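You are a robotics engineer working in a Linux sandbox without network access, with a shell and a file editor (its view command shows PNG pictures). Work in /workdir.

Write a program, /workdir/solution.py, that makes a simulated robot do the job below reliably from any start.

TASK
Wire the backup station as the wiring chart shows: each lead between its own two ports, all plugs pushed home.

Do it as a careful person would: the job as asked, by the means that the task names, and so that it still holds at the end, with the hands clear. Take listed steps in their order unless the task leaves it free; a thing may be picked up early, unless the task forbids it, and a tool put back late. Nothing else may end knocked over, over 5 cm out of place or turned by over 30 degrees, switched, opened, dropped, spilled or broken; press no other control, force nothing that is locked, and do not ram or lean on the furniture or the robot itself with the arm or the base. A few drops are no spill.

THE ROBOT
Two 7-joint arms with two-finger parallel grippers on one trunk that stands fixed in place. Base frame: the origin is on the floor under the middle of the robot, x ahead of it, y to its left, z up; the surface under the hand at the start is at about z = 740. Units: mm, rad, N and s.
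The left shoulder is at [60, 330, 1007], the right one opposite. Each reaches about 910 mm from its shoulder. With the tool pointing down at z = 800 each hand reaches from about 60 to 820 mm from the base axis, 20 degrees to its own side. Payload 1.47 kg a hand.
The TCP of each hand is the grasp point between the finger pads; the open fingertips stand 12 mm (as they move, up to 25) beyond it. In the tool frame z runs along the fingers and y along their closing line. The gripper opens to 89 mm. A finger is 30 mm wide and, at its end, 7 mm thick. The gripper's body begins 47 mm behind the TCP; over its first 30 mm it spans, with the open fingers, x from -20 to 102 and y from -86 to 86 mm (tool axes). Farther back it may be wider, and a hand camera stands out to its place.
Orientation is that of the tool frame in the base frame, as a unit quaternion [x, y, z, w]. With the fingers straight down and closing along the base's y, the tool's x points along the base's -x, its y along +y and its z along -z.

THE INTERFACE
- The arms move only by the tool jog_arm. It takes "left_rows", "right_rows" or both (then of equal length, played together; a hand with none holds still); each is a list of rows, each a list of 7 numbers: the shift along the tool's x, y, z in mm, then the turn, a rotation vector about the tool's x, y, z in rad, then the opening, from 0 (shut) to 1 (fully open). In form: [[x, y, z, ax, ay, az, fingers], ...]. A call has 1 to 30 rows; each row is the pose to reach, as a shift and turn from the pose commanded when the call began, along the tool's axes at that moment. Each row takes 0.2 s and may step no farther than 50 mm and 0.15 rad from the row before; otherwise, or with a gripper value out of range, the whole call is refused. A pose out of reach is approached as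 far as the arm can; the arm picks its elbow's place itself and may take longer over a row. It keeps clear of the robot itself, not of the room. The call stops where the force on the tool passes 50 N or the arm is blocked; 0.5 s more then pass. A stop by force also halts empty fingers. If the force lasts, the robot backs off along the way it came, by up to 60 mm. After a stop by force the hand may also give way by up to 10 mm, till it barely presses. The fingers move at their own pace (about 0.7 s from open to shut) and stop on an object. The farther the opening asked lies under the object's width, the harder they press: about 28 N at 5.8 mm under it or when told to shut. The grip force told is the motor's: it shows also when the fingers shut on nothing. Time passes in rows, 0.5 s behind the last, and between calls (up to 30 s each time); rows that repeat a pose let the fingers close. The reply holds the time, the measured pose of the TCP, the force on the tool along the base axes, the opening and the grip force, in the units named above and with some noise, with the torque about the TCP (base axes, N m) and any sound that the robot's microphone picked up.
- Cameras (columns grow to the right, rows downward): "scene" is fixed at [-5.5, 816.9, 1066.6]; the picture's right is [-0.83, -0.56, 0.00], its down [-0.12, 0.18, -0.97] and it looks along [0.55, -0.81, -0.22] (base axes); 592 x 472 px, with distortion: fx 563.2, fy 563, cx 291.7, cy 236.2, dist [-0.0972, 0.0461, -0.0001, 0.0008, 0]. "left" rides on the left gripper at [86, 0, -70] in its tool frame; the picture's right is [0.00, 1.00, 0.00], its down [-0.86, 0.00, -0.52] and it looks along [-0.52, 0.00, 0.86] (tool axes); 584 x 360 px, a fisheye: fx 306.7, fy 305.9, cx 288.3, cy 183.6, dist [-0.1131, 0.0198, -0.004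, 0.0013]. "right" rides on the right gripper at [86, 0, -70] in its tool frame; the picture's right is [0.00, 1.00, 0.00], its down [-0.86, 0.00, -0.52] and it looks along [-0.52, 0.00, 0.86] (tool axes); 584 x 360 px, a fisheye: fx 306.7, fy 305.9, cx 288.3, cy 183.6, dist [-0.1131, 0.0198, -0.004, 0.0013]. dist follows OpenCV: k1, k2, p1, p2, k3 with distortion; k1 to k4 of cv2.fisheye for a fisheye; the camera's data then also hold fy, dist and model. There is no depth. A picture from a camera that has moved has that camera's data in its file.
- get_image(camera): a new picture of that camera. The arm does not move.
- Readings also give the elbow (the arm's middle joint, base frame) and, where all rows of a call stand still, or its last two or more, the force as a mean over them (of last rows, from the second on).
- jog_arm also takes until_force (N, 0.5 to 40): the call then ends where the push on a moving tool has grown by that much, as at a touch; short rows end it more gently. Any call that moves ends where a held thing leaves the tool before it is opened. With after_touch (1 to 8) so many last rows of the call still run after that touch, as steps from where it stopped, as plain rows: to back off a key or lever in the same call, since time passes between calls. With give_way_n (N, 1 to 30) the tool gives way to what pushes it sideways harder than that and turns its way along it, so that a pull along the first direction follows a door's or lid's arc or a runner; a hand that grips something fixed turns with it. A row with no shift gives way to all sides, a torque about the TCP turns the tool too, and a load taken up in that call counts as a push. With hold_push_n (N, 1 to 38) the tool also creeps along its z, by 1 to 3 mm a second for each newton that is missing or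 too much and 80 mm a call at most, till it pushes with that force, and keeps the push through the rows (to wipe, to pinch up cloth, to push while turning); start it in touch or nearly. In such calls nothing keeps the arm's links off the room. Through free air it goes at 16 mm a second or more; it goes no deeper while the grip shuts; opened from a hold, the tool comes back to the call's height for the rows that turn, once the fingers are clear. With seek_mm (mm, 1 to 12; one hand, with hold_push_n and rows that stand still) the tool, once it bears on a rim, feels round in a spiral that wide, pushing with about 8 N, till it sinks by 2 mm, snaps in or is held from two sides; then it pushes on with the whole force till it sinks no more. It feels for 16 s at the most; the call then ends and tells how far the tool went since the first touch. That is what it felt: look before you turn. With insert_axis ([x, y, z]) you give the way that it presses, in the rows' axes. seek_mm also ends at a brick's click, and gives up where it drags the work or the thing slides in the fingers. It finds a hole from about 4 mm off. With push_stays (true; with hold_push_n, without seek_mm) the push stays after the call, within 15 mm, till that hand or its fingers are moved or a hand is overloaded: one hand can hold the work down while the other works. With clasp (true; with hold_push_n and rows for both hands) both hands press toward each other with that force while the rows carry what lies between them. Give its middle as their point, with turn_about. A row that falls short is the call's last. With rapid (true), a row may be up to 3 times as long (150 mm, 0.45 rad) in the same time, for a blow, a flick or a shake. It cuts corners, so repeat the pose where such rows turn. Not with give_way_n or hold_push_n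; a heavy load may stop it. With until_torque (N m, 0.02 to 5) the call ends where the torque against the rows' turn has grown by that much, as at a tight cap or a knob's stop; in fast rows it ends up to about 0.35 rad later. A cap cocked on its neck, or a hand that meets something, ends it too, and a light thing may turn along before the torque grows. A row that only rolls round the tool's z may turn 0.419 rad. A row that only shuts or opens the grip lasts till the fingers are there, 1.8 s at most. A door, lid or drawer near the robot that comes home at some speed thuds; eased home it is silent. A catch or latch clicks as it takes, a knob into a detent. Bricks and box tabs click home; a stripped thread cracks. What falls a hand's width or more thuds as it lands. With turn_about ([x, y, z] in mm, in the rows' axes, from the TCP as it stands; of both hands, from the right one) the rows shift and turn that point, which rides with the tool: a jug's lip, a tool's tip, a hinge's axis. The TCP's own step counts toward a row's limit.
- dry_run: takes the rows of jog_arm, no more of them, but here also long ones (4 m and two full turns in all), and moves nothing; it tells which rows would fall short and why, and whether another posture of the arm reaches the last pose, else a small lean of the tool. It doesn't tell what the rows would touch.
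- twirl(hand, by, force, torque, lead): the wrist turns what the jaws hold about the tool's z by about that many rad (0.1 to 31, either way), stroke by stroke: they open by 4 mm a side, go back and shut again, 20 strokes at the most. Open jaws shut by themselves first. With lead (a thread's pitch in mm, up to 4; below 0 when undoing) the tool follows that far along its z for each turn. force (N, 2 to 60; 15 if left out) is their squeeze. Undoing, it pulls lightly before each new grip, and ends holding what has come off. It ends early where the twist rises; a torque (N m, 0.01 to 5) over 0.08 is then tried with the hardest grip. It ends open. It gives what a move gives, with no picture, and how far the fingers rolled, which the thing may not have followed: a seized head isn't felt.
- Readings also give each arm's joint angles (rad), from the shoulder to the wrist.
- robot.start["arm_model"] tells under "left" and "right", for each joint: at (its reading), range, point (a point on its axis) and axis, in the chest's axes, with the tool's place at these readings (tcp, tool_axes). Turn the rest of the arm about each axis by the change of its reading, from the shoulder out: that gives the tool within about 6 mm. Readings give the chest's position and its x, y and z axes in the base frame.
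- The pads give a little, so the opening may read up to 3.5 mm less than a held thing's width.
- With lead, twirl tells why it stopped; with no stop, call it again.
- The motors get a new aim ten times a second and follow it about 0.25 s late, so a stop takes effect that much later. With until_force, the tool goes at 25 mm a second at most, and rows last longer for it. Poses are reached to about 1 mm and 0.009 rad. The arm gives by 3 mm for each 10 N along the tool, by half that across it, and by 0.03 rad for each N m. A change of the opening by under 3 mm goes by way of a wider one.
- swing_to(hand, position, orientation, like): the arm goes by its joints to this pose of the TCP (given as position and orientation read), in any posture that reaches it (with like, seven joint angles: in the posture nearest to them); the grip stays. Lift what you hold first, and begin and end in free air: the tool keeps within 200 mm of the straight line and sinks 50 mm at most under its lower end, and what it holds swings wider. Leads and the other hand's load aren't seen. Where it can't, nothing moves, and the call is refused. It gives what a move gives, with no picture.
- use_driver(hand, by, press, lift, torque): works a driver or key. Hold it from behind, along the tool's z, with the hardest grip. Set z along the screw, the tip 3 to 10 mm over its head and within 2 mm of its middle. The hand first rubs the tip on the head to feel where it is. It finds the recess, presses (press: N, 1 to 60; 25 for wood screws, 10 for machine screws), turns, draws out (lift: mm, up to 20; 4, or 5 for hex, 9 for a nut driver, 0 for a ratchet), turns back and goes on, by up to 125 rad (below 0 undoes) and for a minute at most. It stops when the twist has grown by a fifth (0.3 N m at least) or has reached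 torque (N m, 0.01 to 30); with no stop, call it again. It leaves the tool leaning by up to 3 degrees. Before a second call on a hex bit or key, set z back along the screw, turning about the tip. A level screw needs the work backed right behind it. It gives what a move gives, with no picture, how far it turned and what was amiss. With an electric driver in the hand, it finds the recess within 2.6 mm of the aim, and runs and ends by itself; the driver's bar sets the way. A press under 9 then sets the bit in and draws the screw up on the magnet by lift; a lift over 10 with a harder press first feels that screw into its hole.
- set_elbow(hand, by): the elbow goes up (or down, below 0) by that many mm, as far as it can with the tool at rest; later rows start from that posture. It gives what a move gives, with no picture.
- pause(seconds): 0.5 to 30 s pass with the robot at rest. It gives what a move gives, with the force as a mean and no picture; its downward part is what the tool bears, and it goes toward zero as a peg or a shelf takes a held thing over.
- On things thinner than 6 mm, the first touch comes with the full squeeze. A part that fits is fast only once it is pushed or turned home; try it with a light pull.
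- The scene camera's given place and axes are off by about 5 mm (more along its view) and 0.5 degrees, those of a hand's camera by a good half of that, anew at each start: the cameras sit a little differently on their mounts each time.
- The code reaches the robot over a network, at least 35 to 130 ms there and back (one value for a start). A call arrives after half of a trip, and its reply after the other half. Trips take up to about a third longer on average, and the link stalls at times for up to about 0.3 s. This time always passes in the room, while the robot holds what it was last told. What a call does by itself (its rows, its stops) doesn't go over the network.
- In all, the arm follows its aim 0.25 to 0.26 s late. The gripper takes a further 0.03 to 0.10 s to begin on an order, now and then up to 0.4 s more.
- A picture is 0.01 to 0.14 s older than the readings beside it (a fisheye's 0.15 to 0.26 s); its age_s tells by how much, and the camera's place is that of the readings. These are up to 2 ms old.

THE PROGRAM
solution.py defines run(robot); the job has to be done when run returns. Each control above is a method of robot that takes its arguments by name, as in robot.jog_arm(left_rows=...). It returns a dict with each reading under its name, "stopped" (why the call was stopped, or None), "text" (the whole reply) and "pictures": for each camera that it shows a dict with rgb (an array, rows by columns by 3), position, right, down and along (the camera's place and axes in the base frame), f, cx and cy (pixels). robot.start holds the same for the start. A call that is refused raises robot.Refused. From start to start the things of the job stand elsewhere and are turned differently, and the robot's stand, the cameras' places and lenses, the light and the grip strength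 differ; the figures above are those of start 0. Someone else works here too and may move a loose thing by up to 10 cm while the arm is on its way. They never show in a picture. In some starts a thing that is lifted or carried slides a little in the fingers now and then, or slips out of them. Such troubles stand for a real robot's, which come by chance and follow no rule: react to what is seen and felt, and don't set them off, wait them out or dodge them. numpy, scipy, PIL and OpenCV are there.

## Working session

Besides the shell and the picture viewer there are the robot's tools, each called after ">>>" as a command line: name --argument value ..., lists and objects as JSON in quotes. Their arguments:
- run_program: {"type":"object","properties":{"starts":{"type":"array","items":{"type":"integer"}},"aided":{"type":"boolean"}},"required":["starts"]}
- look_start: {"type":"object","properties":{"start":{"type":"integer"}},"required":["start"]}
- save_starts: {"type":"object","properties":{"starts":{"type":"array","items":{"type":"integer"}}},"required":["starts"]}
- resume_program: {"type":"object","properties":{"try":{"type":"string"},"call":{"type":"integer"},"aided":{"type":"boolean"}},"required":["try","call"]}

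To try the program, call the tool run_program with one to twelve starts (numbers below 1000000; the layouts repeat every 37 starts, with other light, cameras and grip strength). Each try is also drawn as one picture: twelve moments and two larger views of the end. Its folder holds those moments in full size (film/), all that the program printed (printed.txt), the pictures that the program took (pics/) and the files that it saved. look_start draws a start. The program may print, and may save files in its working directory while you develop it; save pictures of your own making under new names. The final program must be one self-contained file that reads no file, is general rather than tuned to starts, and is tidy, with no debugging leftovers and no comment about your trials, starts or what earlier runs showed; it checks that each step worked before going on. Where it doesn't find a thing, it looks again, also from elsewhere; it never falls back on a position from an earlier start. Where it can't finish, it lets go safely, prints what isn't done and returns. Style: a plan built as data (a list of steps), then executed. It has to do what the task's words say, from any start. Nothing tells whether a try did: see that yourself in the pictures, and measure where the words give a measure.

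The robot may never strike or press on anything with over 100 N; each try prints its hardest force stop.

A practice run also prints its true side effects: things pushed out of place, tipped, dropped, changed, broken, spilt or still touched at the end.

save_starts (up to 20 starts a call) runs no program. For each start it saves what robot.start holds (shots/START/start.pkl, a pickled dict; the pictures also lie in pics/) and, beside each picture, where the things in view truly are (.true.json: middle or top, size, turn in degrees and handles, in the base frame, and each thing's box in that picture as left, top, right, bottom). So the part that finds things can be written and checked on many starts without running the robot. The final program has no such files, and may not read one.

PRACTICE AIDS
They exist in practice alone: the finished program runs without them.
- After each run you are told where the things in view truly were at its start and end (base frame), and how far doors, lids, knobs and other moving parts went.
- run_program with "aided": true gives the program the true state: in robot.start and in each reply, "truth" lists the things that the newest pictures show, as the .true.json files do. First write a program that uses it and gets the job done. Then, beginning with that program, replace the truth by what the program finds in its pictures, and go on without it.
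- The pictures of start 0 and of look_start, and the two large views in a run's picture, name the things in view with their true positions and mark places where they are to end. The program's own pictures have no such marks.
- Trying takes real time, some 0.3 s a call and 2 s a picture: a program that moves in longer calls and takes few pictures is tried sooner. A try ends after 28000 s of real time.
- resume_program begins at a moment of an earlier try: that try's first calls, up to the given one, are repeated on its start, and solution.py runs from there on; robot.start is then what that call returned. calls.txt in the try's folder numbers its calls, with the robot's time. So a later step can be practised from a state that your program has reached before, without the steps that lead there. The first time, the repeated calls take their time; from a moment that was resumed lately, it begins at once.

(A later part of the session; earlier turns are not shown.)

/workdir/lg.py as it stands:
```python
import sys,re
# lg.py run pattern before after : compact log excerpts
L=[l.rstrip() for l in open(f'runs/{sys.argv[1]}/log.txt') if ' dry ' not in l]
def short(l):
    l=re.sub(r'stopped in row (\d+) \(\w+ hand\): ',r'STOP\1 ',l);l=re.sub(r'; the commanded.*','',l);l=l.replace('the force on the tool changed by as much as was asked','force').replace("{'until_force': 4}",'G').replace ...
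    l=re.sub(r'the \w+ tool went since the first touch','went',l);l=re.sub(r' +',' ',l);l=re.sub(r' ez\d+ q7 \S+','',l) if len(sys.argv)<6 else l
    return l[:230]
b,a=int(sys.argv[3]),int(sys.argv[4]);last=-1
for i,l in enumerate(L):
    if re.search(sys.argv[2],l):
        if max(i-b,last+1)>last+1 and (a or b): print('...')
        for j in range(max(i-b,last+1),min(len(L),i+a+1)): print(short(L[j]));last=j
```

>>> run_program --starts '[4,7,12,13,15,16,19,20,21,24,26,33]' --aided true

```text
start 4: the program ran to its end; ended at 529 s after 285 calls; force stops 0; side effects: none; picture: runs/010_start4/film.png
truly, at the start (base frame, mm): blue lead middle [480.0, 288.0, 742.0]; blue plug middle [397.0, 402.0, 745.0], turned 1.0 degrees; blue plug middle [451.0, 403.0, 745.0], turned 1.0 degrees; yellow lead middle [436.0, 178.0, 742.0]; yellow plug middle [391.0, 312.0, 745.0], turned 8.0 degrees; yellow plug middle [444.0, 319.0, 745.0], turned 8.0 degrees; white lead middle [537.0, -23.0, 742.0]; white plug middle [500.0, 110.0, 745.0], turned 12.0 degrees; white plug middle [553.0, 121.0, 745.0], turned 12.0 degrees; red lead middle [560.0, -310.0, 743.0]; red plug middle [503.0, -191.0, 746.0], turned 30.0 degrees; red plug middle [549.0, -164.0, 746.0], turned 30.0 degrees; black lead middle [484.0, -253.0, 742.0]; black plug middle [394.0, -144.0, 746.0], turned 29.0 degrees; black plug middle [441.0, -118.0, 746.0], turned 29.0 degrees
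truly, at the end (base frame, mm): blue lead middle [517.0, 247.0, 768.0]; blue plug middle [582.0, 375.0, 777.0], turned 90.0 degrees; blue plug middle [582.0, 91.0, 777.0], turned -90.0 degrees; yellow lead middle [446.0, 200.0, 756.0]; yellow plug middle [582.0, 255.0, 777.0], turned -89.0 degrees; yellow plug middle [582.0, 153.0, 776.0], turned -90.0 degrees; white lead middle [529.0, -87.0, 756.0]; white plug middle [582.0, 29.0, 777.0], turned -90.0 degrees; white plug middle [582.0, -140.0, 777.0], turned -90.0 degrees; red lead middle [528.0, -181.0, 756.0]; red plug middle [582.0, -33.0, 777.0], turned -89.0 degrees; red plug middle [583.0, -314.0, 777.0], turned -90.0 degrees; black lead middle [530.0, -339.0, 756.0]; black plug middle [583.0, -210.0, 776.0], turned -89.0 degrees; black plug middle [583.0, -376.0, 777.0], turned -90.0 degrees
10 of 10 plugs are home.

start 7: the program ran to its end; ended at 1229 s after 583 calls; force stops 0; side effects: none; picture: runs/010_start7/film.png
truly, at the start (base frame, mm): blue lead middle [666.0, 174.0, 753.0]; blue plug middle [587.0, 278.0, 745.0], turned 22.0 degrees; blue plug middle [637.0, 298.0, 745.0], turned 22.0 degrees; yellow lead middle [542.0, 36.0, 742.0]; yellow plug middle [542.0, 169.0, 745.0], turned 2.0 degrees; yellow plug middle [596.0, 171.0, 745.0], turned 2.0 degrees; white lead middle [580.0, -48.0, 742.0]; white plug middle [609.0, 91.0, 745.0], turned -23.0 degrees; white plug middle [659.0, 70.0, 745.0], turned -23.0 degrees; red lead middle [567.0, -358.0, 742.0]; red plug middle [515.0, -225.0, 746.0], turned 11.0 degrees; red plug middle [568.0, -216.0, 746.0], turned 10.0 degrees; black lead middle [502.0, -292.0, 743.0]; black plug middle [471.0, -151.0, 746.0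], turned -4.0 degrees; black plug middle [524.0, -155.0, 746.0], turned -4.0 degrees
truly, at the end (base frame, mm): blue lead middle [623.0, 176.0, 766.0]; blue plug middle [682.0, 325.0, 777.0], turned -90.0 degrees; blue plug middle [682.0, 41.0, 777.0], turned -90.0 degrees; yellow lead middle [564.0, 117.0, 758.0]; yellow plug middle [682.0, 103.0, 777.0], turned -89.0 degrees; yellow plug middle [682.0, 204.0, 776.0], turned -88.0 degrees; white lead middle [580.0, -85.0, 751.0]; white plug middle [682.0, -190.0, 777.0], turned -90.0 degrees; white plug middle [672.0, 62.0, 745.0], turned -36.0 degrees; red lead middle [564.0, -224.0, 756.0]; red plug middle [683.0, -83.0, 777.0], turned -90.0 degrees; red plug middle [683.0, -364.0, 776.0], turned -90.0 degrees; black lead middle [551.0, -355.0, 754.0]; black plug middle [683.0, -260.0, 776.0], turned -90.0 degrees; black plug middle [683.0, -426.0, 776.0], turned -90.0 degrees
connect: the right hand fell short: stopped in row 2 (right hand): the held thing left the tool; the commanded pose is now the measured one
connect: the grip on the white plug reads 0.0 mm
connect: the grip on the white plug reads 0.1 mm
connect: the grip on the white plug reads 3.5 mm
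connect: the white plug is not where it was seen
connect: the white plug is not where it was seen
connect: the yellow plug did not go into hub USB 1
connect: a finger came down on something beside the yellow plug
connect: no grip reaches the white plug
connect: no grip reaches the white plug
connect: no grip reaches the white plug
connect: no grip reaches the white plug
connect: the white plug is not where it was seen
connect: no grip reaches the white plug
connect: no grip reaches the white plug
connect: no grip reaches the white plug
Not done: the white lead is not in hub VIDEO.
9 of 10 plugs are home.

start 12: the program ran to its end; ended at 472 s after 251 calls; force stops 0; side effects: none; picture: runs/010_start12/film.png
truly, at the start (base frame, mm): blue lead middle [443.0, 523.0, 742.0]; blue plug middle [318.0, 589.0, 745.0], turned 51.0 degrees; blue plug middle [352.0, 631.0, 745.0], turned 51.0 degrees; yellow lead middle [254.0, 434.0, 740.0]; yellow plug middle [195.0, 562.0, 745.0], turned 14.0 degrees; yellow plug middle [248.0, 575.0, 745.0], turned 14.0 degrees; white lead middle [535.0, 347.0, 743.0]; white plug middle [442.0, 454.0, 745.0], turned 30.0 degrees; white plug middle [488.0, 481.0, 746.0], turned 30.0 degrees; red lead middle [715.0, 145.0, 742.0]; red plug middle [627.0, 254.0, 746.0], turned 34.0 degrees; red plug middle [669.0, 278.0, 746.0], turned 20.0 degrees; black lead middle [598.0, 148.0, 742.0]; black plug middle [487.0, 242.0, 746.0], turned 42.0 degrees; black plug middle [534.0, 271.0, 746.0], turned 36.0 degrees
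truly, at the end (base frame, mm): blue lead middle [340.0, 528.0, 758.0]; blue plug middle [324.0, 712.0, 777.0], turned -45.0 degrees; blue plug middle [524.0, 512.0, 776.0], turned -46.0 degrees; yellow lead middle [352.0, 491.0, 757.0]; yellow plug middle [408.0, 628.0, 776.0], turned -45.0 degrees; yellow plug middle [480.0, 555.0, 776.0], turned -45.0 degrees; white lead middle [534.0, 313.0, 759.0]; white plug middle [568.0, 467.0, 777.0], turned -45.0 degrees; white plug middle [688.0, 348.0, 777.0], turned -45.0 degrees; red lead middle [628.0, 240.0, 757.0]; red plug middle [612.0, 424.0, 776.0], turned -45.0 degrees; red plug middle [811.0, 225.0, 776.0], turned -45.0 degrees; black lead middle [706.0, 142.0, 755.0]; black plug middle [737.0, 299.0, 776.0], turned -45.0 degrees; black plug middle [855.0, 181.0, 776.0], turned -45.0 degrees
10 of 10 plugs are home.

start 13: the program ran to its end; ended at 974 s after 559 calls; force stops 1, the hardest at 50 N; side effects: none; picture: runs/010_start13/film.png
truly, at the start (base frame, mm): blue lead middle [595.0, 187.0, 743.0]; blue plug middle [520.0, 304.0, 745.0], turned 28.0 degrees; blue plug middle [568.0, 329.0, 745.0], turned 28.0 degrees; yellow lead middle [575.0, 32.0, 742.0]; yellow plug middle [550.0, 172.0, 745.0], turned -1.0 degrees; yellow plug middle [604.0, 171.0, 745.0], turned -1.0 degrees; white lead middle [596.0, -190.0, 742.0]; white plug middle [619.0, -67.0, 745.0], turned -8.0 degrees; white plug middle [673.0, -74.0, 745.0], turned -8.0 degrees; red lead middle [645.0, -425.0, 742.0]; red plug middle [602.0, -294.0, 746.0], turned 15.0 degrees; red plug middle [655.0, -280.0, 746.0], turned 15.0 degrees; black lead middle [508.0, -267.0, 742.0]; black plug middle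 [490.0, -126.0, 746.0], turned -4.0 degrees; black plug middle [544.0, -129.0, 746.0], turned -4.0 degrees
truly, at the end (base frame, mm): blue lead middle [566.0, 132.0, 757.0]; blue plug middle [682.0, 275.0, 777.0], turned -90.0 degrees; blue plug middle [682.0, -9.0, 777.0], turned -90.0 degrees; yellow lead middle [546.0, 104.0, 755.0]; yellow plug middle [682.0, 155.0, 777.0], turned -89.0 degrees; yellow plug middle [682.0, 53.0, 776.0], turned -90.0 degrees; white lead middle [568.0, -139.0, 759.0]; white plug middle [682.0, -71.0, 777.0], turned -89.0 degrees; white plug middle [682.0, -240.0, 778.0], turned -90.0 degrees; red lead middle [565.0, -265.0, 755.0]; red plug middle [681.0, -132.0, 776.0], turned -93.0 degrees; red plug middle [683.0, -413.0, 776.0], turned -91.0 degrees; black lead middle [549.0, -395.0, 756.0]; black plug middle [683.0, -310.0, 776.0], turned -90.0 degrees; black plug middle [683.0, -476.0, 777.0], turned -90.0 degrees
connect: the white plug is not where it was seen
connect: no grip takes the white plug to monitor VIDEO
connect: the right hand fell short: out of reach
connect: the right hand fell short: out of reach
connect: the grip on the yellow plug reads 2.6 mm
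connect: a finger came down on something beside the white plug
10 of 10 plugs are home.

start 15: the program ran to its end; ended at 1161 s after 598 calls; force stops 0; side effects: none; picture: runs/010_start15/film.png
truly, at the start (base frame, mm): blue lead middle [336.0, 305.0, 742.0]; blue plug middle [328.0, 449.0, 745.0], turned -8.0 degrees; blue plug middle [381.0, 437.0, 745.0], turned -6.0 degrees; yellow lead middle [380.0, 181.0, 743.0]; yellow plug middle [340.0, 317.0, 746.0], turned 2.0 degrees; yellow plug middle [398.0, 322.0, 745.0], turned 4.0 degrees; white lead middle [499.0, -54.0, 742.0]; white plug middle [479.0, 86.0, 745.0], turned -3.0 degrees; white plug middle [533.0, 84.0, 745.0], turned -3.0 degrees; red lead middle [490.0, -146.0, 743.0]; red plug middle [451.0, -19.0, 746.0], turned 21.0 degrees; red plug middle [501.0, 0.0, 746.0], turned 21.0 degrees; black lead middle [391.0, -118.0, 742.0]; black plug middle [318.0, 4.0, 746.0], turned 20.0 degrees; black plug middle [369.0, 22.0, 746.0], turned 20.0 degrees
truly, at the end (base frame, mm): blue lead middle [414.0, 282.0, 761.0]; blue plug middle [532.0, 425.0, 777.0], turned -90.0 degrees; blue plug middle [532.0, 141.0, 777.0], turned -90.0 degrees; yellow lead middle [396.0, 255.0, 756.0]; yellow plug middle [532.0, 305.0, 777.0], turned -90.0 degrees; yellow plug middle [532.0, 203.0, 776.0], turned -90.0 degrees; white lead middle [414.0, -10.0, 760.0]; white plug middle [532.0, -90.0, 776.0], turned -91.0 degrees; white plug middle [532.0, 79.0, 777.0], turned -90.0 degrees; red lead middle [427.0, -121.0, 761.0]; red plug middle [533.0, 17.0, 776.0], turned -90.0 degrees; red plug middle [533.0, -264.0, 777.0], turned -91.0 degrees; black lead middle [399.0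, -247.0, 756.0]; black plug middle [532.0, -160.0, 777.0], turned -90.0 degrees; black plug middle [533.0, -326.0, 777.0], turned -90.0 degrees
connect: the white plug is not where it was seen
hub USB 1 is open again
connect: no loose yellow plug is to be seen
connect: no loose yellow plug is to be seen
connect: no loose yellow plug is to be seen
connect: no loose yellow plug is to be seen
connect: no loose yellow plug is to be seen
connect: no loose yellow plug is to be seen
connect: no loose yellow plug is to be seen
connect: no loose yellow plug is to be seen
Not done: the yellow lead is not in hub USB 1.
9 of 10 plugs are home.

start 16: the program ran to its end; ended at 537 s after 295 calls; force stops 0; side effects: none; picture: runs/010_start16/film.png
truly, at the start (base frame, mm): blue lead middle [444.0, 281.0, 744.0]; blue plug middle [429.0, 420.0, 745.0], turned -1.0 degrees; blue plug middle [483.0, 418.0, 745.0], turned -5.0 degrees; yellow lead middle [442.0, 202.0, 742.0]; yellow plug middle [391.0, 335.0, 745.0], turned 9.0 degrees; yellow plug middle [445.0, 343.0, 745.0], turned 7.0 degrees; white lead middle [488.0, -41.0, 743.0]; white plug middle [475.0, 80.0, 745.0], turned -18.0 degrees; white plug middle [523.0, 70.0, 745.0], turned -13.0 degrees; red lead middle [550.0, -253.0, 742.0]; red plug middle [507.0, -118.0, 746.0], turned 7.0 degrees; red plug middle [561.0, -112.0, 746.0], turned 7.0 degrees; black lead middle [443.0, -97.0, 744.0]; black plug middle [497.0, -27.0, 746.0], turned 9.0 degrees; black plug middle [550.0, -19.0, 746.0], turned 9.0 degrees
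truly, at the end (base frame, mm): blue lead middle [473.0, 285.0, 759.0]; blue plug middle [582.0, 425.0, 777.0], turned -90.0 degrees; blue plug middle [582.0, 141.0, 776.0], turned -90.0 degrees; yellow lead middle [471.0, 259.0, 758.0]; yellow plug middle [582.0, 305.0, 776.0], turned -89.0 degrees; yellow plug middle [582.0, 203.0, 776.0], turned -90.0 degrees; white lead middle [515.0, -77.0, 764.0]; white plug middle [582.0, 78.0, 777.0], turned -87.0 degrees; white plug middle [582.0, -90.0, 777.0], turned -90.0 degrees; red lead middle [498.0, -151.0, 759.0]; red plug middle [583.0, 16.0, 776.0], turned -87.0 degrees; red plug middle [582.0, -264.0, 777.0], turned -91.0 degrees; black lead middle [515.0, -201.0, 773.0]; black plug middle [583.0, -161.0, 776.0], turned -87.0 degrees; black plug middle [582.0, -325.0, 776.0], turned -94.0 degrees
10 of 10 plugs are home.

start 19: the program ran to its end; ended at 589 s after 303 calls; force stops 0; side effects: none; picture: runs/010_start19/film.png
truly, at the start (base frame, mm): blue lead middle [594.0, 246.0, 744.0]; blue plug middle [505.0, 335.0, 745.0], turned 34.0 degrees; blue plug middle [550.0, 365.0, 745.0], turned 34.0 degrees; yellow lead middle [552.0, 134.0, 742.0]; yellow plug middle [540.0, 270.0, 745.0], turned 4.0 degrees; yellow plug middle [594.0, 273.0, 745.0], turned 4.0 degrees; white lead middle [612.0, 54.0, 742.0]; white plug middle [604.0, 195.0, 745.0], turned -8.0 degrees; white plug middle [658.0, 188.0, 745.0], turned -8.0 degrees; red lead middle [578.0, -356.0, 743.0]; red plug middle [512.0, -214.0, 746.0], turned 19.0 degrees; red plug middle [599.0, -225.0, 746.0], turned 8.0 degrees; black lead middle [549.0, -277.0, 742.0]; black plug middle [467.0, -158.0, 746.0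], turned 24.0 degrees; black plug middle [519.0, -140.0, 746.0], turned 23.0 degrees
truly, at the end (base frame, mm): blue lead middle [629.0, 151.0, 766.0]; blue plug middle [682.0, 325.0, 776.0], turned -88.0 degrees; blue plug middle [682.0, 41.0, 777.0], turned -91.0 degrees; yellow lead middle [611.0, 109.0, 765.0]; yellow plug middle [682.0, 205.0, 776.0], turned -90.0 degrees; yellow plug middle [682.0, 103.0, 776.0], turned -89.0 degrees; white lead middle [599.0, -34.0, 757.0]; white plug middle [682.0, -20.0, 776.0], turned -93.0 degrees; white plug middle [682.0, -190.0, 776.0], turned -91.0 degrees; red lead middle [590.0, -235.0, 760.0]; red plug middle [682.0, -84.0, 776.0], turned -87.0 degrees; red plug middle [683.0, -364.0, 777.0], turned -90.0 degrees; black lead middle [610.0, -306.0, 764.0]; black plug middle [683.0, -260.0, 777.0], turned 88.0 degrees; black plug middle [683.0, -425.0, 776.0], turned -93.0 degrees
connect: the grip on the yellow plug reads 29.1 mm
connect: a finger came down on something beside the yellow plug
10 of 10 plugs are home.

start 20: the program ran to its end; ended at 565 s after 291 calls; force stops 0; side effects: none; picture: runs/010_start20/film.png
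truly, at the start (base frame, mm): blue lead middle [555.0, 446.0, 742.0]; blue plug middle [597.0, 585.0, 745.0], turned -37.0 degrees; blue plug middle [640.0, 552.0, 745.0], turned -37.0 degrees; yellow lead middle [495.0, 224.0, 742.0]; yellow plug middle [442.0, 337.0, 745.0], turned 37.0 degrees; yellow plug middle [485.0, 369.0, 745.0], turned 37.0 degrees; white lead middle [512.0, 57.0, 742.0]; white plug middle [554.0, 192.0, 745.0], turned -28.0 degrees; white plug middle [601.0, 167.0, 745.0], turned -28.0 degrees; red lead middle [461.0, -222.0, 742.0]; red plug middle [518.0, -92.0, 746.0], turned -34.0 degrees; red plug middle [562.0, -123.0, 746.0], turned -34.0 degrees; black lead middle [484.0, -81.0, 745.0]; black plug middle [413.0, 37.0, 746.0], turned 21.0 degrees; black plug middle [459.0, 57.0, 746.0], turned 23.0 degrees
truly, at the end (base frame, mm): blue lead middle [516.0, 328.0, 756.0]; blue plug middle [632.0, 475.0, 776.0], turned -90.0 degrees; blue plug middle [632.0, 191.0, 776.0], turned -90.0 degrees; yellow lead middle [503.0, 335.0, 756.0]; yellow plug middle [632.0, 355.0, 776.0], turned -90.0 degrees; yellow plug middle [632.0, 253.0, 777.0], turned -89.0 degrees; white lead middle [499.0, 42.0, 758.0]; white plug middle [632.0, 129.0, 777.0], turned -90.0 degrees; white plug middle [632.0, -40.0, 777.0], turned -90.0 degrees; red lead middle [567.0, -131.0, 768.0]; red plug middle [632.0, 66.0, 776.0], turned -86.0 degrees; red plug middle [633.0, -214.0, 776.0], turned -90.0 degrees; black lead middle [579.0, -224.0, 773.0]; black plug middle [632.0, -110.0, 777.0], turned 131.0 degrees; black plug middle [632.0, -276.0, 777.0], turned -91.0 degrees
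10 of 10 plugs are home.

start 21: the program ran to its end; ended at 1092 s after 594 calls; force stops 1, the hardest at 50 N; side effects: none; picture: runs/010_start21/film.png
truly, at the start (base frame, mm): blue lead middle [604.0, 301.0, 742.0]; blue plug middle [651.0, 438.0, 745.0], turned -38.0 degrees; blue plug middle [694.0, 404.0, 745.0], turned -38.0 degrees; yellow lead middle [518.0, 122.0, 742.0]; yellow plug middle [470.0, 251.0, 745.0], turned 18.0 degrees; yellow plug middle [522.0, 267.0, 745.0], turned 18.0 degrees; white lead middle [582.0, -64.0, 742.0]; white plug middle [594.0, 77.0, 745.0], turned -16.0 degrees; white plug middle [646.0, 62.0, 745.0], turned -16.0 degrees; red lead middle [589.0, -367.0, 742.0]; red plug middle [568.0, -227.0, 746.0], turned -3.0 degrees; red plug middle [622.0, -229.0, 746.0], turned -3.0 degrees; black lead middle [574.0, -170.0, 743.0]; black plug middle [599.0, -59.0, 746.0], turned 10.0 degrees; black plug middle [652.0, -49.0, 746.0], turned 10.0 degrees
truly, at the end (base frame, mm): blue lead middle [558.0, 170.0, 764.0]; blue plug middle [682.0, 42.0, 776.0], turned -92.0 degrees; blue plug middle [621.0, 348.0, 749.0], turned 156.0 degrees; yellow lead middle [546.0, 153.0, 754.0]; yellow plug middle [682.0, 205.0, 776.0], turned -89.0 degrees; yellow plug middle [682.0, 103.0, 776.0], turned -89.0 degrees; white lead middle [549.0, -110.0, 759.0]; white plug middle [682.0, -21.0, 777.0], turned -90.0 degrees; white plug middle [682.0, -190.0, 777.0], turned -90.0 degrees; red lead middle [563.0, -226.0, 760.0]; red plug middle [682.0, -83.0, 777.0], turned -88.0 degrees; red plug middle [683.0, -364.0, 776.0], turned -90.0 degrees; black lead middle [556.0, -323.0, 756.0]; black plug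 middle [682.0, -260.0, 777.0], turned -88.0 degrees; black plug middle [683.0, -426.0, 776.0], turned -90.0 degrees
connect: the black plug did not go into monitor DC IN
connect: a finger came down on something beside the blue plug
connect: the left hand fell short: stopped in row 2 (left hand): the force on the tool passed its limit at 50 N (the readings are from after the stop); the commanded pose is now the measured one
connect: the blue plug stood on its edge
connect: the blue plug stood on its edge
connect: the blue plug stood on its edge
connect: the blue plug stood on its edge
connect: the blue plug stood on its edge
connect: the blue plug stood on its edge
connect: the blue plug stood on its edge
connect: the blue plug stood on its edge
connect: the blue plug stood on its edge
connect: the blue plug stood on its edge
hub USB 2 is open again
Not done: the blue lead is not in card station DATA.
Not done: the blue lead is not in hub USB 2.
8 of 10 plugs are home.

start 24: the program ran to its end; ended at 2164 s after 1189 calls; force stops 0; side effects: none; picture: runs/010_start24/film.png
truly, at the start (base frame, mm): blue lead middle [735.0, 416.0, 777.0]; blue plug middle [705.0, 362.0, 746.0], turned 10.0 degrees; blue plug middle [758.0, 370.0, 745.0], turned 11.0 degrees; yellow lead middle [517.0, -36.0, 742.0]; yellow plug middle [475.0, 82.0, 745.0], turned 25.0 degrees; yellow plug middle [524.0, 105.0, 745.0], turned 25.0 degrees; white lead middle [630.0, -230.0, 742.0]; white plug middle [616.0, -90.0, 745.0], turned -5.0 degrees; white plug middle [670.0, -94.0, 745.0], turned -6.0 degrees; red lead middle [609.0, -393.0, 743.0]; red plug middle [619.0, -251.0, 747.0], turned -14.0 degrees; red plug middle [671.0, -265.0, 746.0],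 turned -15.0 degrees; black lead middle [513.0, -289.0, 742.0]; black plug middle [467.0, -155.0, 746.0], turned 8.0 degrees; black plug middle [520.0, -147.0, 746.0], turned 8.0 degrees
truly, at the end (base frame, mm): blue lead middle [603.0, 248.0, 754.0]; blue plug middle [517.0, 305.0, 747.0], turned -162.0 degrees; blue plug middle [548.0, 105.0, 756.0], turned -5.0 degrees; yellow lead middle [552.0, 122.0, 755.0]; yellow plug middle [682.0, 155.0, 776.0], turned -88.0 degrees; yellow plug middle [682.0, 53.0, 777.0], turned -90.0 degrees; white lead middle [569.0, -152.0, 755.0]; white plug middle [682.0, -240.0, 777.0], turned -90.0 degrees; white plug middle [682.0, -70.0, 777.0], turned -91.0 degrees; red lead middle [566.0, -280.0, 753.0]; red plug middle [683.0, -133.0, 776.0], turned -89.0 degrees; red plug middle [683.0, -414.0, 776.0], turned -90.0 degrees; black lead middle [549.0, -395.0, 757.0]; black plug middle [683.0, -310.0, 776.0], turned -90.0 degrees; black plug middle [683.0, -476.0, 777.0], turned -90.0 degrees
connect: the red plug did not go into hub DC IN
connect: no grip takes the white plug to monitor VIDEO
connect: the right hand fell short: out of reach
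connect: the grip on the white plug reads 14.7 mm
connect: the right hand fell short: out of reach
connect: the grip on the white plug reads 23.6 mm
connect: the blue plug stood on its edge
connect: a finger came down on something beside the blue plug
connect: the blue plug stood on its edge
connect: the blue plug stood on its edge
connect: the blue plug stood on its edge
connect: the blue plug stood on its edge
connect: the blue plug stood on its edge
connect: the blue plug stood on its edge
connect: the grip on the blue plug reads 19.2 mm
connect: the blue plug stood on its edge
connect: the blue plug stood on its edge
connect: the blue plug stood on its edge
connect: the blue plug stood on its edge
connect: the blue plug stood on its edge
connect: a finger came down on something beside the blue plug
connect: the blue plug did not go into card station DATA
connect: the blue plug stood on its edge
connect: the blue plug stood on its edge
connect: the grip on the blue plug reads 20.2 mm
connect: the grip on the blue plug reads 0.1 mm
connect: the blue plug stood on its edge
connect: the blue plug stood on its edge
connect: the blue plug stood on its edge
connect: the blue plug stood on its edge
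Not done: the blue lead is not in card station DATA.
Not done: the blue lead is not in hub USB 2.
8 of 10 plugs are home.

start 26: the program ran to its end; ended at 570 s after 305 calls; force stops 0; side effects: none; picture: runs/010_start26/film.png
truly, at the start (base frame, mm): blue lead middle [495.0, 132.0, 742.0]; blue plug middle [438.0, 251.0, 745.0], turned 31.0 degrees; blue plug middle [485.0, 278.0, 745.0], turned 31.0 degrees; yellow lead middle [328.0, 158.0, 742.0]; yellow plug middle [310.0, 298.0, 745.0], turned -4.0 degrees; yellow plug middle [364.0, 295.0, 745.0], turned -4.0 degrees; white lead middle [503.0, -152.0, 742.0]; white plug middle [481.0, -19.0, 745.0], turned 6.0 degrees; white plug middle [535.0, -13.0, 745.0], turned 6.0 degrees; red lead middle [489.0, -339.0, 743.0]; red plug middle [439.0, -211.0, 746.0], turned 18.0 degrees; red plug middle [490.0, -194.0, 746.0], turned 19.0 degrees; black lead middle [400.0, -196.0, 742.0]; black plug middle [387.0, -54.0, 746.0], turned -6.0 degrees; black plug middle [441.0, -60.0, 746.0], turned -6.0 degrees
truly, at the end (base frame, mm): blue lead middle [451.0, 191.0, 773.0]; blue plug middle [532.0, 325.0, 776.0], turned -90.0 degrees; blue plug middle [532.0, 41.0, 776.0], turned -90.0 degrees; yellow lead middle [400.0, 133.0, 756.0]; yellow plug middle [532.0, 205.0, 776.0], turned -90.0 degrees; yellow plug middle [532.0, 103.0, 776.0], turned -89.0 degrees; white lead middle [423.0, -119.0, 758.0]; white plug middle [532.0, -190.0, 777.0], turned -90.0 degrees; white plug middle [532.0, -21.0, 776.0], turned -90.0 degrees; red lead middle [420.0, -220.0, 760.0]; red plug middle [533.0, -83.0, 776.0], turned -89.0 degrees; red plug middle [533.0, -364.0, 777.0],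 turned -91.0 degrees; black lead middle [400.0, -351.0, 755.0]; black plug middle [533.0, -260.0, 776.0], turned -89.0 degrees; black plug middle [533.0, -426.0, 776.0], turned -90.0 degrees
10 of 10 plugs are home.

start 33: the program ran to its end; ended at 556 s after 287 calls; force stops 1, the hardest at 50 N; side effects: none; picture: runs/010_start33/film.png
truly, at the start (base frame, mm): blue lead middle [451.0, 238.0, 743.0]; blue plug middle [483.0, 371.0, 745.0], turned -19.0 degrees; blue plug middle [528.0, 361.0, 745.0], turned -26.0 degrees; yellow lead middle [385.0, 246.0, 743.0]; yellow plug middle [369.0, 387.0, 745.0], turned -4.0 degrees; yellow plug middle [423.0, 383.0, 745.0], turned -6.0 degrees; white lead middle [489.0, -14.0, 742.0]; white plug middle [488.0, 98.0, 745.0], turned 16.0 degrees; white plug middle [540.0, 113.0, 745.0], turned 16.0 degrees; red lead middle [480.0, -263.0, 742.0]; red plug middle [491.0, -122.0, 746.0], turned -15.0 degrees; red plug middle [543.0, -136.0, 746.0], turned -15.0 degrees; black lead middle [394.0, -89.0, 742.0]; black plug middle [382.0, 52.0, 746.0], turned -6.0 degrees; black plug middle [436.0, 46.0, 746.0], turned -6.0 degrees
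truly, at the end (base frame, mm): blue lead middle [492.0, 277.0, 761.0]; blue plug middle [582.0, 425.0, 777.0], turned -89.0 degrees; blue plug middle [582.0, 141.0, 776.0], turned -91.0 degrees; yellow lead middle [490.0, 260.0, 773.0]; yellow plug middle [582.0, 304.0, 776.0], turned -88.0 degrees; yellow plug middle [582.0, 203.0, 776.0], turned -90.0 degrees; white lead middle [467.0, 23.0, 760.0]; white plug middle [582.0, 79.0, 777.0], turned -90.0 degrees; white plug middle [582.0, -90.0, 777.0], turned -90.0 degrees; red lead middle [464.0, -124.0, 756.0]; red plug middle [583.0, 17.0, 776.0], turned -89.0 degrees; red plug middle [583.0, -264.0, 776.0], turned -90.0 degrees; black lead middle [449.0, -246.0, 756.0]; black plug middle [583.0, -160.0, 776.0], turned -90.0 degrees; black plug middle [583.0, -326.0, 776.0], turned -90.0 degrees
connect: the left hand fell short: stopped in row 2 (left hand): the force on the tool passed its limit at 50 N (the readings are from after the stop); the commanded pose is now the measured one
10 of 10 plugs are home.
```

```bash
cd /workdir; for s in 13 21 33; do echo == $s; python lg.py 010_start$s 'passed its limit at 50 N \(the readings are from after the stop\)$|#.*passed its limit' 9 3 | cut -c1-190; done
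```

```text
== 13
...
 #419 t700.1 l [-152.3 259.8 124.7]y76p0r0 F[-0. -1. -0.] w27.3
 #420 PIC 30 ['look', 'look_closely']
 -> look_closely (view,yellow@[-148. 267.]/76/s0.68)
choose_grip yellow@[-148. 267.]/76/s0.68 desk drive DATA
 -> choose_grip Grip(left [-150.2 258.3 27.4]y76p8r0 turn0 home=[-24. 255. 57.9]y0p8r0)
grasp yellow@[-148. 267.]/76/s0.68 Grip(left [-150.2 258.3 27.4]y76p8r0 turn0 home=[-24. 255. 57.9]y0p8r0) 0
 #422 t711.1 l [-150. 256.5 96.1]y76p8r-0 F[ 0. -0. 1.] w41.2
 #423 t712.1 l [-150.3 257.4 44.9]y76p8r-0 F[ 1. 0. -0.] w41.2
 #424 t714.5 l [-150.7 257.8 27. ]y76p8r-0 F[ 0. -0. 0.] w41.2 G
 #425 t716.9 l [-147.2 255. 34.7]y76p8r-0 F[-1. 0. 1.] w2.6 stops so far: 1, the hardest at 50 N STOP2 the force on the tool passed its limit at 50 N (the readings are from after the stop)
 #426 t718.1 l [-147.1 255.1 35.2]y76p8r-0 F[0. 0. 2.] w21.6 stops so far: 1, the hardest at 50 N
 #427 t719.1 l [-148.9 250.5 73. ]y76p8r-0 F[-0. -0. -0.] w21.6 stops so far: 1, the hardest at 50 N
 !! grasp the grip on the yellow plug reads 2.6 mm
== 21
...
 #328 t655.4 l [-53.7 416.5 135.3]y287p19r-1 F[ 0. -0. 0.] w45.9
 #329 t657.4 l [-55.4 415.7 135.3]y340p20r-0 F[-1. 1. -0.] w45.9
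 #330 t658.5 l [-53.6 417.4 47.6]y340p20r-0 F[ 0. 0. -0.] w45.9
 #331 t660.9 l [-55.1 416.7 32.7]y340p20r-0 F[-0. 1. 3.] w46.2 G
 #332 t662.3 l [-55.8 417.3 31.9]y340p20r0 F[-1. -0. 2.] w45.8 G STOP4 force
 #333 t663.2 l [-55.7 417.5 32.1]y340p20r-0 F[1. 0. 1.] w45.8
 #334 t664.8 l [-55.3 417.3 34.6]y341p20r-0 F[-1. 2. 4.] w30.0
draw_out card station DATA
 #335 t668.2 l [-111.3 416.7 34.5]y340p20r0 F[3. 0. 3.] w30.0 {'until_force': 12}
 #336 t669.3 l [-102.5 417.1 34.7]y340p20r-0 F[-1. -0. 1.] w30.0 stops so far: 1, the hardest at 50 N STOP2 the force on the tool passed its limit at 50 N (the readings are from after the st
 !! draw_out the left hand fell short: STOP2 the force on the tool passed its limit at 50 N (the readings are from after the stop)
 !! connect the left hand fell short: STOP2 the force on the tool passed its limit at 50 N (the readings are from after the stop)
recover
== 33
...
 -> choose_grip Grip(left [-71.3 57.7 29.2]y18p20r0 turn-90 home=None)
grasp white@[-58. 62.]/108/s0.75 Grip(left [-71.3 57.7 29.2]y18p20r0 turn-90 home=None) 0
 #119 t255.5 l [-70.6 57.9 94.5]y18p20r0 F[-0. 0. 0.] w40.0
 #120 t256.5 l [-70.7 57.1 48.3]y18p20r0 F[ 1. 1. -0.] w40.0
 #121 t257.3 l [-71.1 57.2 45.8]y18p20r0 F[ 0. 1. -0.] w40.0
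 #122 t259.7 l [-71.1 57.7 27.8]y18p20r0 F[1. 1. 0.] w40.0 G
 #123 t260.8 l [-71. 57.8 29. ]y18p20r0 F[1. 1. 2.] w29.9
draw_out monitor VIDEO
 #124 t264.8 l [-141.8 58. 28.9]y18p20r0 F[ 2. -0. 4.] w29.9 {'until_force': 12}
 #125 t265.9 l [-133.9 56.8 28.8]y18p20r0 F[0. 0. 0.] w29.9 stops so far: 1, the hardest at 50 N STOP2 the force on the tool passed its limit at 50 N (the readings are from after the stop)
 !! draw_out the left hand fell short: STOP2 the force on the tool passed its limit at 50 N (the readings are from after the stop)
 !! connect the left hand fell short: STOP2 the force on the tool passed its limit at 50 N (the readings are from after the stop)
recover
```

```bash
cd /workdir; python lg.py 010_start7 '^connect hub VIDEO' 0 75 | grep -v 'choose_grip\|^search\|^look_c' | head -120 | cut -c1-170
```

```text
...
connect hub VIDEO
 #170 t330.9 r [ -34.6 -140.5 134.4]y-360p11r0 F[-0. -0. 0.] w31.8
 #171 t335.6 r [-78.6 -35.3 174. ]y-207p6r0 F[1. 0. 0.] w31.8
 #172 t340.1 r [-123.9 70.1 211.4]y-53p2r0 F[-0. 0. 0.] w31.8
 #173 t342.2 r [-140.2 107.4 225. ]y0p-0r0 F[1. 1. 1.] w31.8
 #174 PIC 19 ['look', 'look_over']
 -> search white@[-44. 109.]/70/s0.70
 #176 t352.7 r [-55.9 113.8 124.5]y-20p12r-0 F[ 0. -0. 0.] w40.0
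 #177 PIC 20 ['look', 'look_closely']
 -> look_closely (view,white@[-43. 110.]/70/s0.59)
grasp white@[-43. 110.]/70/s0.59 Grip(right [-56.1 114.8 29.2]y-20p20r0 turn-90 home=None) 0
 #179 t361.5 r [-55.4 115.4 94.5]y-20p20r-0 F[-0. -0. 0.] w36.7
 #180 t362.4 r [-56.6 115.4 47.7]y-20p20r-0 F[0. 0. 0.] w36.7
 #181 t363.2 r [-56.2 114.1 44.5]y-20p20r-0 F[ 0. -1. -0.] w36.7
 #182 t365.6 r [-54.9 114.9 29. ]y-20p20r0 F[0. 1. 3.] w37.3 G
 #183 t366.9 r [-54.7 112.9 29.5]y-20p20r0 F[-1. -2. 4.] w0.1
 #184 t368.5 r [-55. 112.8 29.4]y-20p20r0 F[-0. -0. -1.] w22.0
 #185 t369.4 r [-68.3 119.2 63.1]y-20p20r0 F[-1. 0. 0.] w22.0
 !! grasp the grip on the white plug reads 0.1 mm
 !! connect the grip on the white plug reads 0.1 mm
recover
 #186 t370.3 r [-68.3 119.4 92. ]y-20p20r0 F[ 0. -0. -0.] w22.0
connect hub VIDEO
 #188 t372.4 r [-182.9 -56.5 223.7]y-0p0r-0 F[-0. 1. -0.] w22.0
 #189 PIC 21 ['look', 'look_over']
 -> search white@[-36. 106.]/58/s0.65
 #191 t380.4 r [-44.9 110.3 123.7]y-32p12r-0 F[1. 1. 1.] w39.8
 #192 PIC 22 ['look', 'look_closely']
 -> look_closely (view,white@[-34. 112.]/60/s0.51)
grasp white@[-34. 112.]/60/s0.51 Grip(right [-46.1 119. 29.2]y-30p20r0 turn-90 home=None) 0
 #194 t389.1 r [-44.5 116.7 93.9]y-30p20r-0 F[-1. 0. 0.] w54.2
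 #195 t390.0 r [-44.7 116.3 45.3]y-30p20r-0 F[-1. -1. 0.] w54.2
 #196 t390.8 r [-45.9 119.1 46.1]y-30p20r-0 F[ 0. -0. 0.] w54.2
 #197 t393.1 r [-46.2 120.5 29.1]y-30p20r-0 F[ 0. 0. -0.] w54.2 G
 #198 t394.5 r [-46.4 119.8 29.5]y-30p20r-0 F[-1. 1. 2.] w3.5
 #199 t395.7 r [-46.5 120.3 28.8]y-30p20r-0 F[-0. 1. 0.] w21.7
 #200 t397.2 r [-58.8 126.8 63.9]y-30p20r-0 F[0. 1. 0.] w21.7
 !! grasp the grip on the white plug reads 3.5 mm
 !! connect the grip on the white plug reads 3.5 mm
recover
 #201 t397.9 r [-59.5 126. 92.5]y-30p20r-0 F[ 1. -1. 0.] w21.7
connect hub VIDEO
 #203 t400.8 r [-181.6 -52.9 224.5]y0p0r0 F[1. 0. 1.] w21.7
 #204 PIC 23 ['look', 'look_over']
 #206 t406.8 r [-180.8 -89.1 224.4]y0p0r0 F[0. 0. 0.] w21.7
 #207 PIC 24 ['look', 'look_over']
 #209 t413.4 r [-182.2 122.9 224. ]y0p0r-0 F[ 1. -1. -1.] w21.7
 #210 PIC 25 ['look', 'look_over']
 #212 t425.3 r [-182.9 -91.1 224.1]y-156p-0r-0 F[0. 0. 1.] w21.7
 #213 t429.8 r [-180.8 -304.3 225.3]y-313p0r-0 F[0. 0. 0.] w21.7
 #214 t431.7 r [-181.7 -367.2 224.6]y-360p-0r0 F[ 0. 0. -0.] w21.7
 #215 PIC 26 ['look', 'look_over']
 #216 t438.3 r [-395. -451.3 259.2]y-360p0r-0 F[ 0. -0. -0.] w21.7
 #218 t441.5 l [-182.6 330. 222.6]y0p-0r0 F[ 1. -0. 1.] w22.2
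 #219 PIC 27 ['look', 'look_over']
 -> search white@[-32. 115.]/58/s0.38
 #221 t450.9 l [-47.5 125. 121.7]y-32p11r0 F[ 0. -0. -0.] w40.0
 #222 PIC 28 ['look', 'look_closely']
 !! look_closely the white plug is not where it was seen
 !! connect the white plug is not where it was seen
recover
connect hub VIDEO
 #224 t460.6 l [-173.8 -89.5 222.4]y35p-0r0 F[0. 0. 0.] w40.0
 #225 PIC 29 ['look', 'look_over']
 #227 t467.7 l [-183.1 -89.7 223. ]y-0p-0r-0 F[-0. 1. -1.] w40.0
 #228 PIC 30 ['look', 'look_over']
 #230 t476.2 l [-181.6 119.9 223. ]y-0p-0r0 F[-0. -1. 0.] w40.0
 #231 PIC 31 ['look', 'look_over']
 #232 t486.9 l [-393.4 546. 261.2]y35p-0r0 F[-0. -0. 0.] w40.0
 #234 t488.4 r [-256.6 -367. 253.7]y-360p18r0 F[-0. -0. 0.] w21.7
 #235 PIC 32 ['look', 'look_over']
 -> search white@[-30. 111.]/56/s0.38
 #236 t495.5 r [-393. -448.7 260.3]y-360p0r0 F[ 0. -0. -0.] w21.7
 #238 t501.0 l [-43.3 118.8 125.6]y-34p19r0 F[0. 0. 0.] w40.0
 #239 PIC 33 ['look', 'look_closely']
 !! look_closely the white plug is not where it was seen
 !! connect the white plug is not where it was seen
recover
connect hub USB 1
 -> search yellow@[-104. 218.]/92/s0.65
 #241 t513.3 l [-103.2 209.5 125.3]y92p0r0 F[ 0. -0. 0.] w26.8
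 #242 PIC 34 ['look', 'look_closely']
 -> look_closely (view,yellow@[-101. 216.]/94/s0.76)
grasp yellow@[-101. 216.]/94/s0.76 Grip(left [-100.4 207.1 27.4]y94p8r0 turn0 home=[-24. 153. 57.9]y0p8r0) 0
 #244 t525.2 l [-101.2 207.1 94.4]y94p8r0 F[ 1. -0. 0.] w26.8
 #245 t526.2 l [-101.5 206.9 43.7]y94p8r0 F[1. 0. 1.] w26.8
 #246 t528.5 l [-101.7 207.3 26.9]y94p8r0 F[0. 0. 0.] w26.8 G
 #247 t529.7 l [-101.8 207.3 26.9]y94p8r0 F[-0. -0. -0.] w17.1
insert hub USB 1 Grip(left [-100.4 207.1 27.4]y94p8r0 turn0 home=[-24. 153. 57.9]y0p8r0)
 #248 t531.2 l [-101.2 207.7 78.8]y94p8r0 F[-0. -0. -0.] w17.1
 #249 t532.0 l [-101.1 207.3 94. ]y94p8r0 F[1. 0. 0.] w17.1
 #250 t534.9 l [-66.1 153. 92.9]y-0p8r0 F[-0. 0. 0.] w17.1
 #251 t535.9 l [-65.7 152.7 54.9]y-0p8r0 F[0. 1. 0.] w17.1
 #252 PIC 35 ['insert', 'connect']
 #253 t537.1 l [-42.5 152.5 55.7]y-0p8r0 F[ 1. -1. 0.] w17.1
 #254 t537.8 l [-42. 152.3 57.5]y-0p8r0 F[ 0. 1. -0.] w17.1
 #255 t544.2 l [-22.8 151.9 62.2]y-0p-1r1 F[-1. -0. 0.] w17.1 {seek5} went: [8.3, 0.1, 4.4] STOP5 sank
 #256 t545.5 l [-38.4 152.2 61.7]y-0p-1r1 F[-1. 0. 0.] w17.1
 #257 t546.5 l [-40.4 152.2 56.7]y0p8r0 F[ 1. 0. -1.] w17.1
 #258 t551.3 l [-22.6 152. 62.4]y-0p-1r1 F[ 0. -0. -1.] w16.8 {seek9} went: [8.9, 0.3, 5.0] STOP5 sank
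 #259 t552.6 l [-38.9 151.9 61.7]y0p-1r1 F[-0. -1. 1.] w16.8
 #260 t553.4 l [-63.8 151.2 61.2]y0p-1r1 F[-0. -1. -0.] w16.8
 !! insert the yellow plug did not go into hub USB 1
 !! connect the yellow plug did not go into hub USB 1
recover
 #261 t554.3 l [-63.6 151.2 61.3]y0p-1r1 F[-0. 0. 0.] w16.8
put_down
 #263 t555.8 l [-63.5 151.4 79.7]y0p-1r1 F[ 0. -0. -1.] w16.8
 #264 t556.7 l [-62.4 152.9 94.3]y0p-1r1 F[-0. -0. -0.] w16.8
 #265 t559.8 l [-139.7 270.8 94.5]y94p8r0 F[ 1. -0. -0.] w17.3
 #266 t561.0 l [-139.7 271. 38.3]y94p8r-0 F[-0. -0. -0.] w17.3
 #267 t562.8 l [-140.4 272.1 31.5]y94p8r-0 F[-0. 1. 0.] w17.3 G STOP6 force
 #268 t563.6 l [-139.2 271.3 32.5]y94p8r-0 F[0. 0. 0.] w17.3
 #269 t564.7 l [-140.2 270.7 32.6]y94p8r-0 F[-1. 0. 0.] w27.8
 #270 t565.6 l [-139.8 266.6 70.3]y94p8r-0 F[-0. 0. -1.] w27.8
 #271 t567.1 l [-139. 265.9 95.4]y94p8r-0 F[-1. -0. 0.] w27.8
connect hub USB 1
 -> search yellow@[-141. 280.]/94/s0.80
 #273 t569.8 l [-139.3 270.2 125.3]y94p0r0 F[-0. -0. 0.] w27.2
```

```bash
cd /workdir; python lg.py 010_start7 '^connect monitor VIDEO' 0 50 | grep -v 'choose_grip\|^search\|^look_c' | head -64 | cut -c1-150; python dat.py 010_start7:14,15,16,17,18,20,22,28,33
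```

```text
...
connect monitor VIDEO
 -> search white@[-42. 113.]/68/s0.76
 #131 t255.8 r [-22.8 -34.8 134.8]y-360p3r-1 F[0. 0. 0.] w23.2
 #132 t259.7 r [-395.2 -450.5 261.7]y-360p0r-0 F[-1. 0. -0.] w23.2
 #134 t263.6 l [-57.7 114.3 125.3]y-22p12r-0 F[ 0. -1. -1.] w39.6
 #135 PIC 15 ['look', 'look_closely']
 -> look_closely (view,white@[-42. 118.]/68/s0.51)
grasp white@[-42. 118.]/68/s0.51 Grip(left [-55. 123.2 29.2]y-22p20r0 turn-90 home=None) 0
 #137 t272.6 l [-57.2 120.3 95.4]y-22p20r0 F[-1. 0. -0.] w36.1
 #138 t274.3 l [-57.4 121.7 45.6]y-22p20r0 F[-0. 0. 0.] w36.1
 #139 t275.0 l [-54.4 123.1 46.1]y-22p20r0 F[ 0. -0. -1.] w36.1
 #140 t277.6 l [-55.4 121.6 30.7]y-22p20r0 F[ 1. 1. -0.] w36.1 G STOP9 force
 #141 t278.4 l [-55.1 121.6 30.9]y-22p20r0 F[ 1. -0. -0.] w36.1
 #142 t279.7 l [-55.2 121.7 31.2]y-22p20r0 F[0. 0. 0.] w0.0
 #143 t280.9 l [-55.4 121.7 31.3]y-22p20r0 F[-1. 0. 0.] w22.2
 #144 t282.5 l [-66.8 126.7 69.1]y-22p20r-0 F[0. 0. 0.] w22.2
 !! grasp the grip on the white plug reads 0.0 mm
 !! connect the grip on the white plug reads 0.0 mm
recover
 #145 t283.2 l [-65.8 127.2 96.4]y-22p20r-0 F[-1. -0. -0.] w22.2
connect monitor VIDEO
 #147 t285.1 l [-180.6 142.1 226.2]y-0p-0r0 F[-0. 1. -0.] w22.2
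 #148 PIC 16 ['look', 'look_over']
 -> search white@[-91. 140.]/68/s0.75
 #149 t295.4 l [-394.6 548.9 261.9]y35p-0r0 F[0. 0. 0.] w22.2
 #151 t299.4 r [-96.1 129.6 125.6]y-292p6r-0 F[ 0. 0. -0.] w30.8
 #152 PIC 17 ['look', 'look_closely']
 -> look_closely (view,white@[-88. 137.]/68/s0.69)
grasp white@[-88. 137.]/68/s0.69 Grip(right [-92.3 126.3 28.5]y-292p14r0 turn0 home=[ -26.5 -140. 59. ]y-360p14r0) 0
 #154 t309.6 r [-92.4 127.3 96.9]y-292p14r0 F[-0. 1. 0.] w44.9
 #155 t310.5 r [-93.9 126.2 48.3]y-292p14r0 F[-0. -0. 0.] w44.9
 #156 t311.3 r [-91.7 126.4 46.4]y-292p14r-0 F[ 1. -0. -0.] w44.9
 #157 t313.6 r [-90.3 126.5 26.5]y-292p14r-0 F[ 1. -1. 0.] w44.9 G
 #158 t315.9 r [-90.6 126.4 27.4]y-292p14r-0 F[1. 1. 3.] w21.2
insert monitor VIDEO Grip(right [-92.3 126.3 28.5]y-292p14r0 turn0 home=[ -26.5 -140. 59. ]y-360p14r0)
 #159 t317.3 r [-92.2 127.7 79. ]y-292p14r-0 F[ 0. -0. -0.] w21.2
 #160 t318.1 r [-91.2 127.7 92.4]y-292p14r-0 F[ 0. 0. -0.] w21.2
 #161 t320.9 r [ -67.1 -140.2 93.6]y-360p14r-0 F[ 0. 1. -0.] w21.1
 #162 t321.8 r [ -64.9 -139.1 56.4]y-360p14r-0 F[ 0. 1. -0.] w21.1
 #163 PIC 18 ['insert', 'connect']
 #164 t323.0 r [ -42.5 -139.1 56.2]y-360p14r-0 F[-0. 0. 0.] w21.1
 #165 t323.7 r [ -43.1 -141.9 58.7]y-360p14r0 F[0. 0. 1.] w21.1
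 #166 t327.8 r [ -27.1 -140.6 59.7]y-360p11r0 F[-1. -1. 1.] w21.1 {seek5} went: [7.4, 0.4, 1.2] heard: snap STOP5 sank
 #167 t328.9 r [ -27.1 -140.6 59.6]y-360p11r0 F[-0. -1. 0.] w31.8
 #168 t329.8 r [ -34.9 -140.8 97.8]y-360p11r0 F[-1. -0. -0.] w31.8
connect hub VIDEO
 #170 t330.9 r [ -34.6 -140.5 134.4]y-360p11r0 F[-0. -0. 0.] w31.8
 #171 t335.6 r [-78.6 -35.3 174. ]y-207p6r0 F[1. 0. 0.] w31.8
 #172 t340.1 r [-123.9 70.1 211.4]y-53p2r0 F[-0. 0. 0.] w31.8
 #173 t342.2 r [-140.2 107.4 225. ]y0p-0r0 F[1. 1. 1.] w31.8
 #174 PIC 19 ['look', 'look_over']
 -> search white@[-44. 109.]/70/s0.70
 #176 t352.7 r [-55.9 113.8 124.5]y-20p12r-0 F[ 0. -0. 0.] w40.0
 #177 PIC 20 ['look', 'look_closely']
 -> look_closely (view,white@[-43. 110.]/70/s0.59)
grasp white@[-43. 110.]/70/s0.59 Grip(right [-56.1 114.8 29.2]y-20p20r0 turn-90 home=None) 0
 #179 t361.5 r [-55.4 115.4 94.5]y-20p20r-0 F[-0. -0. 0.] w36.7
 #180 t362.4 r [-56.6 115.4 47.7]y-20p20r-0 F[0. 0. 0.] w36.7
 #181 t363.2 r [-56.2 114.1 44.5]y-20p20r-0 F[ 0. -1. -0.] w36.7
```

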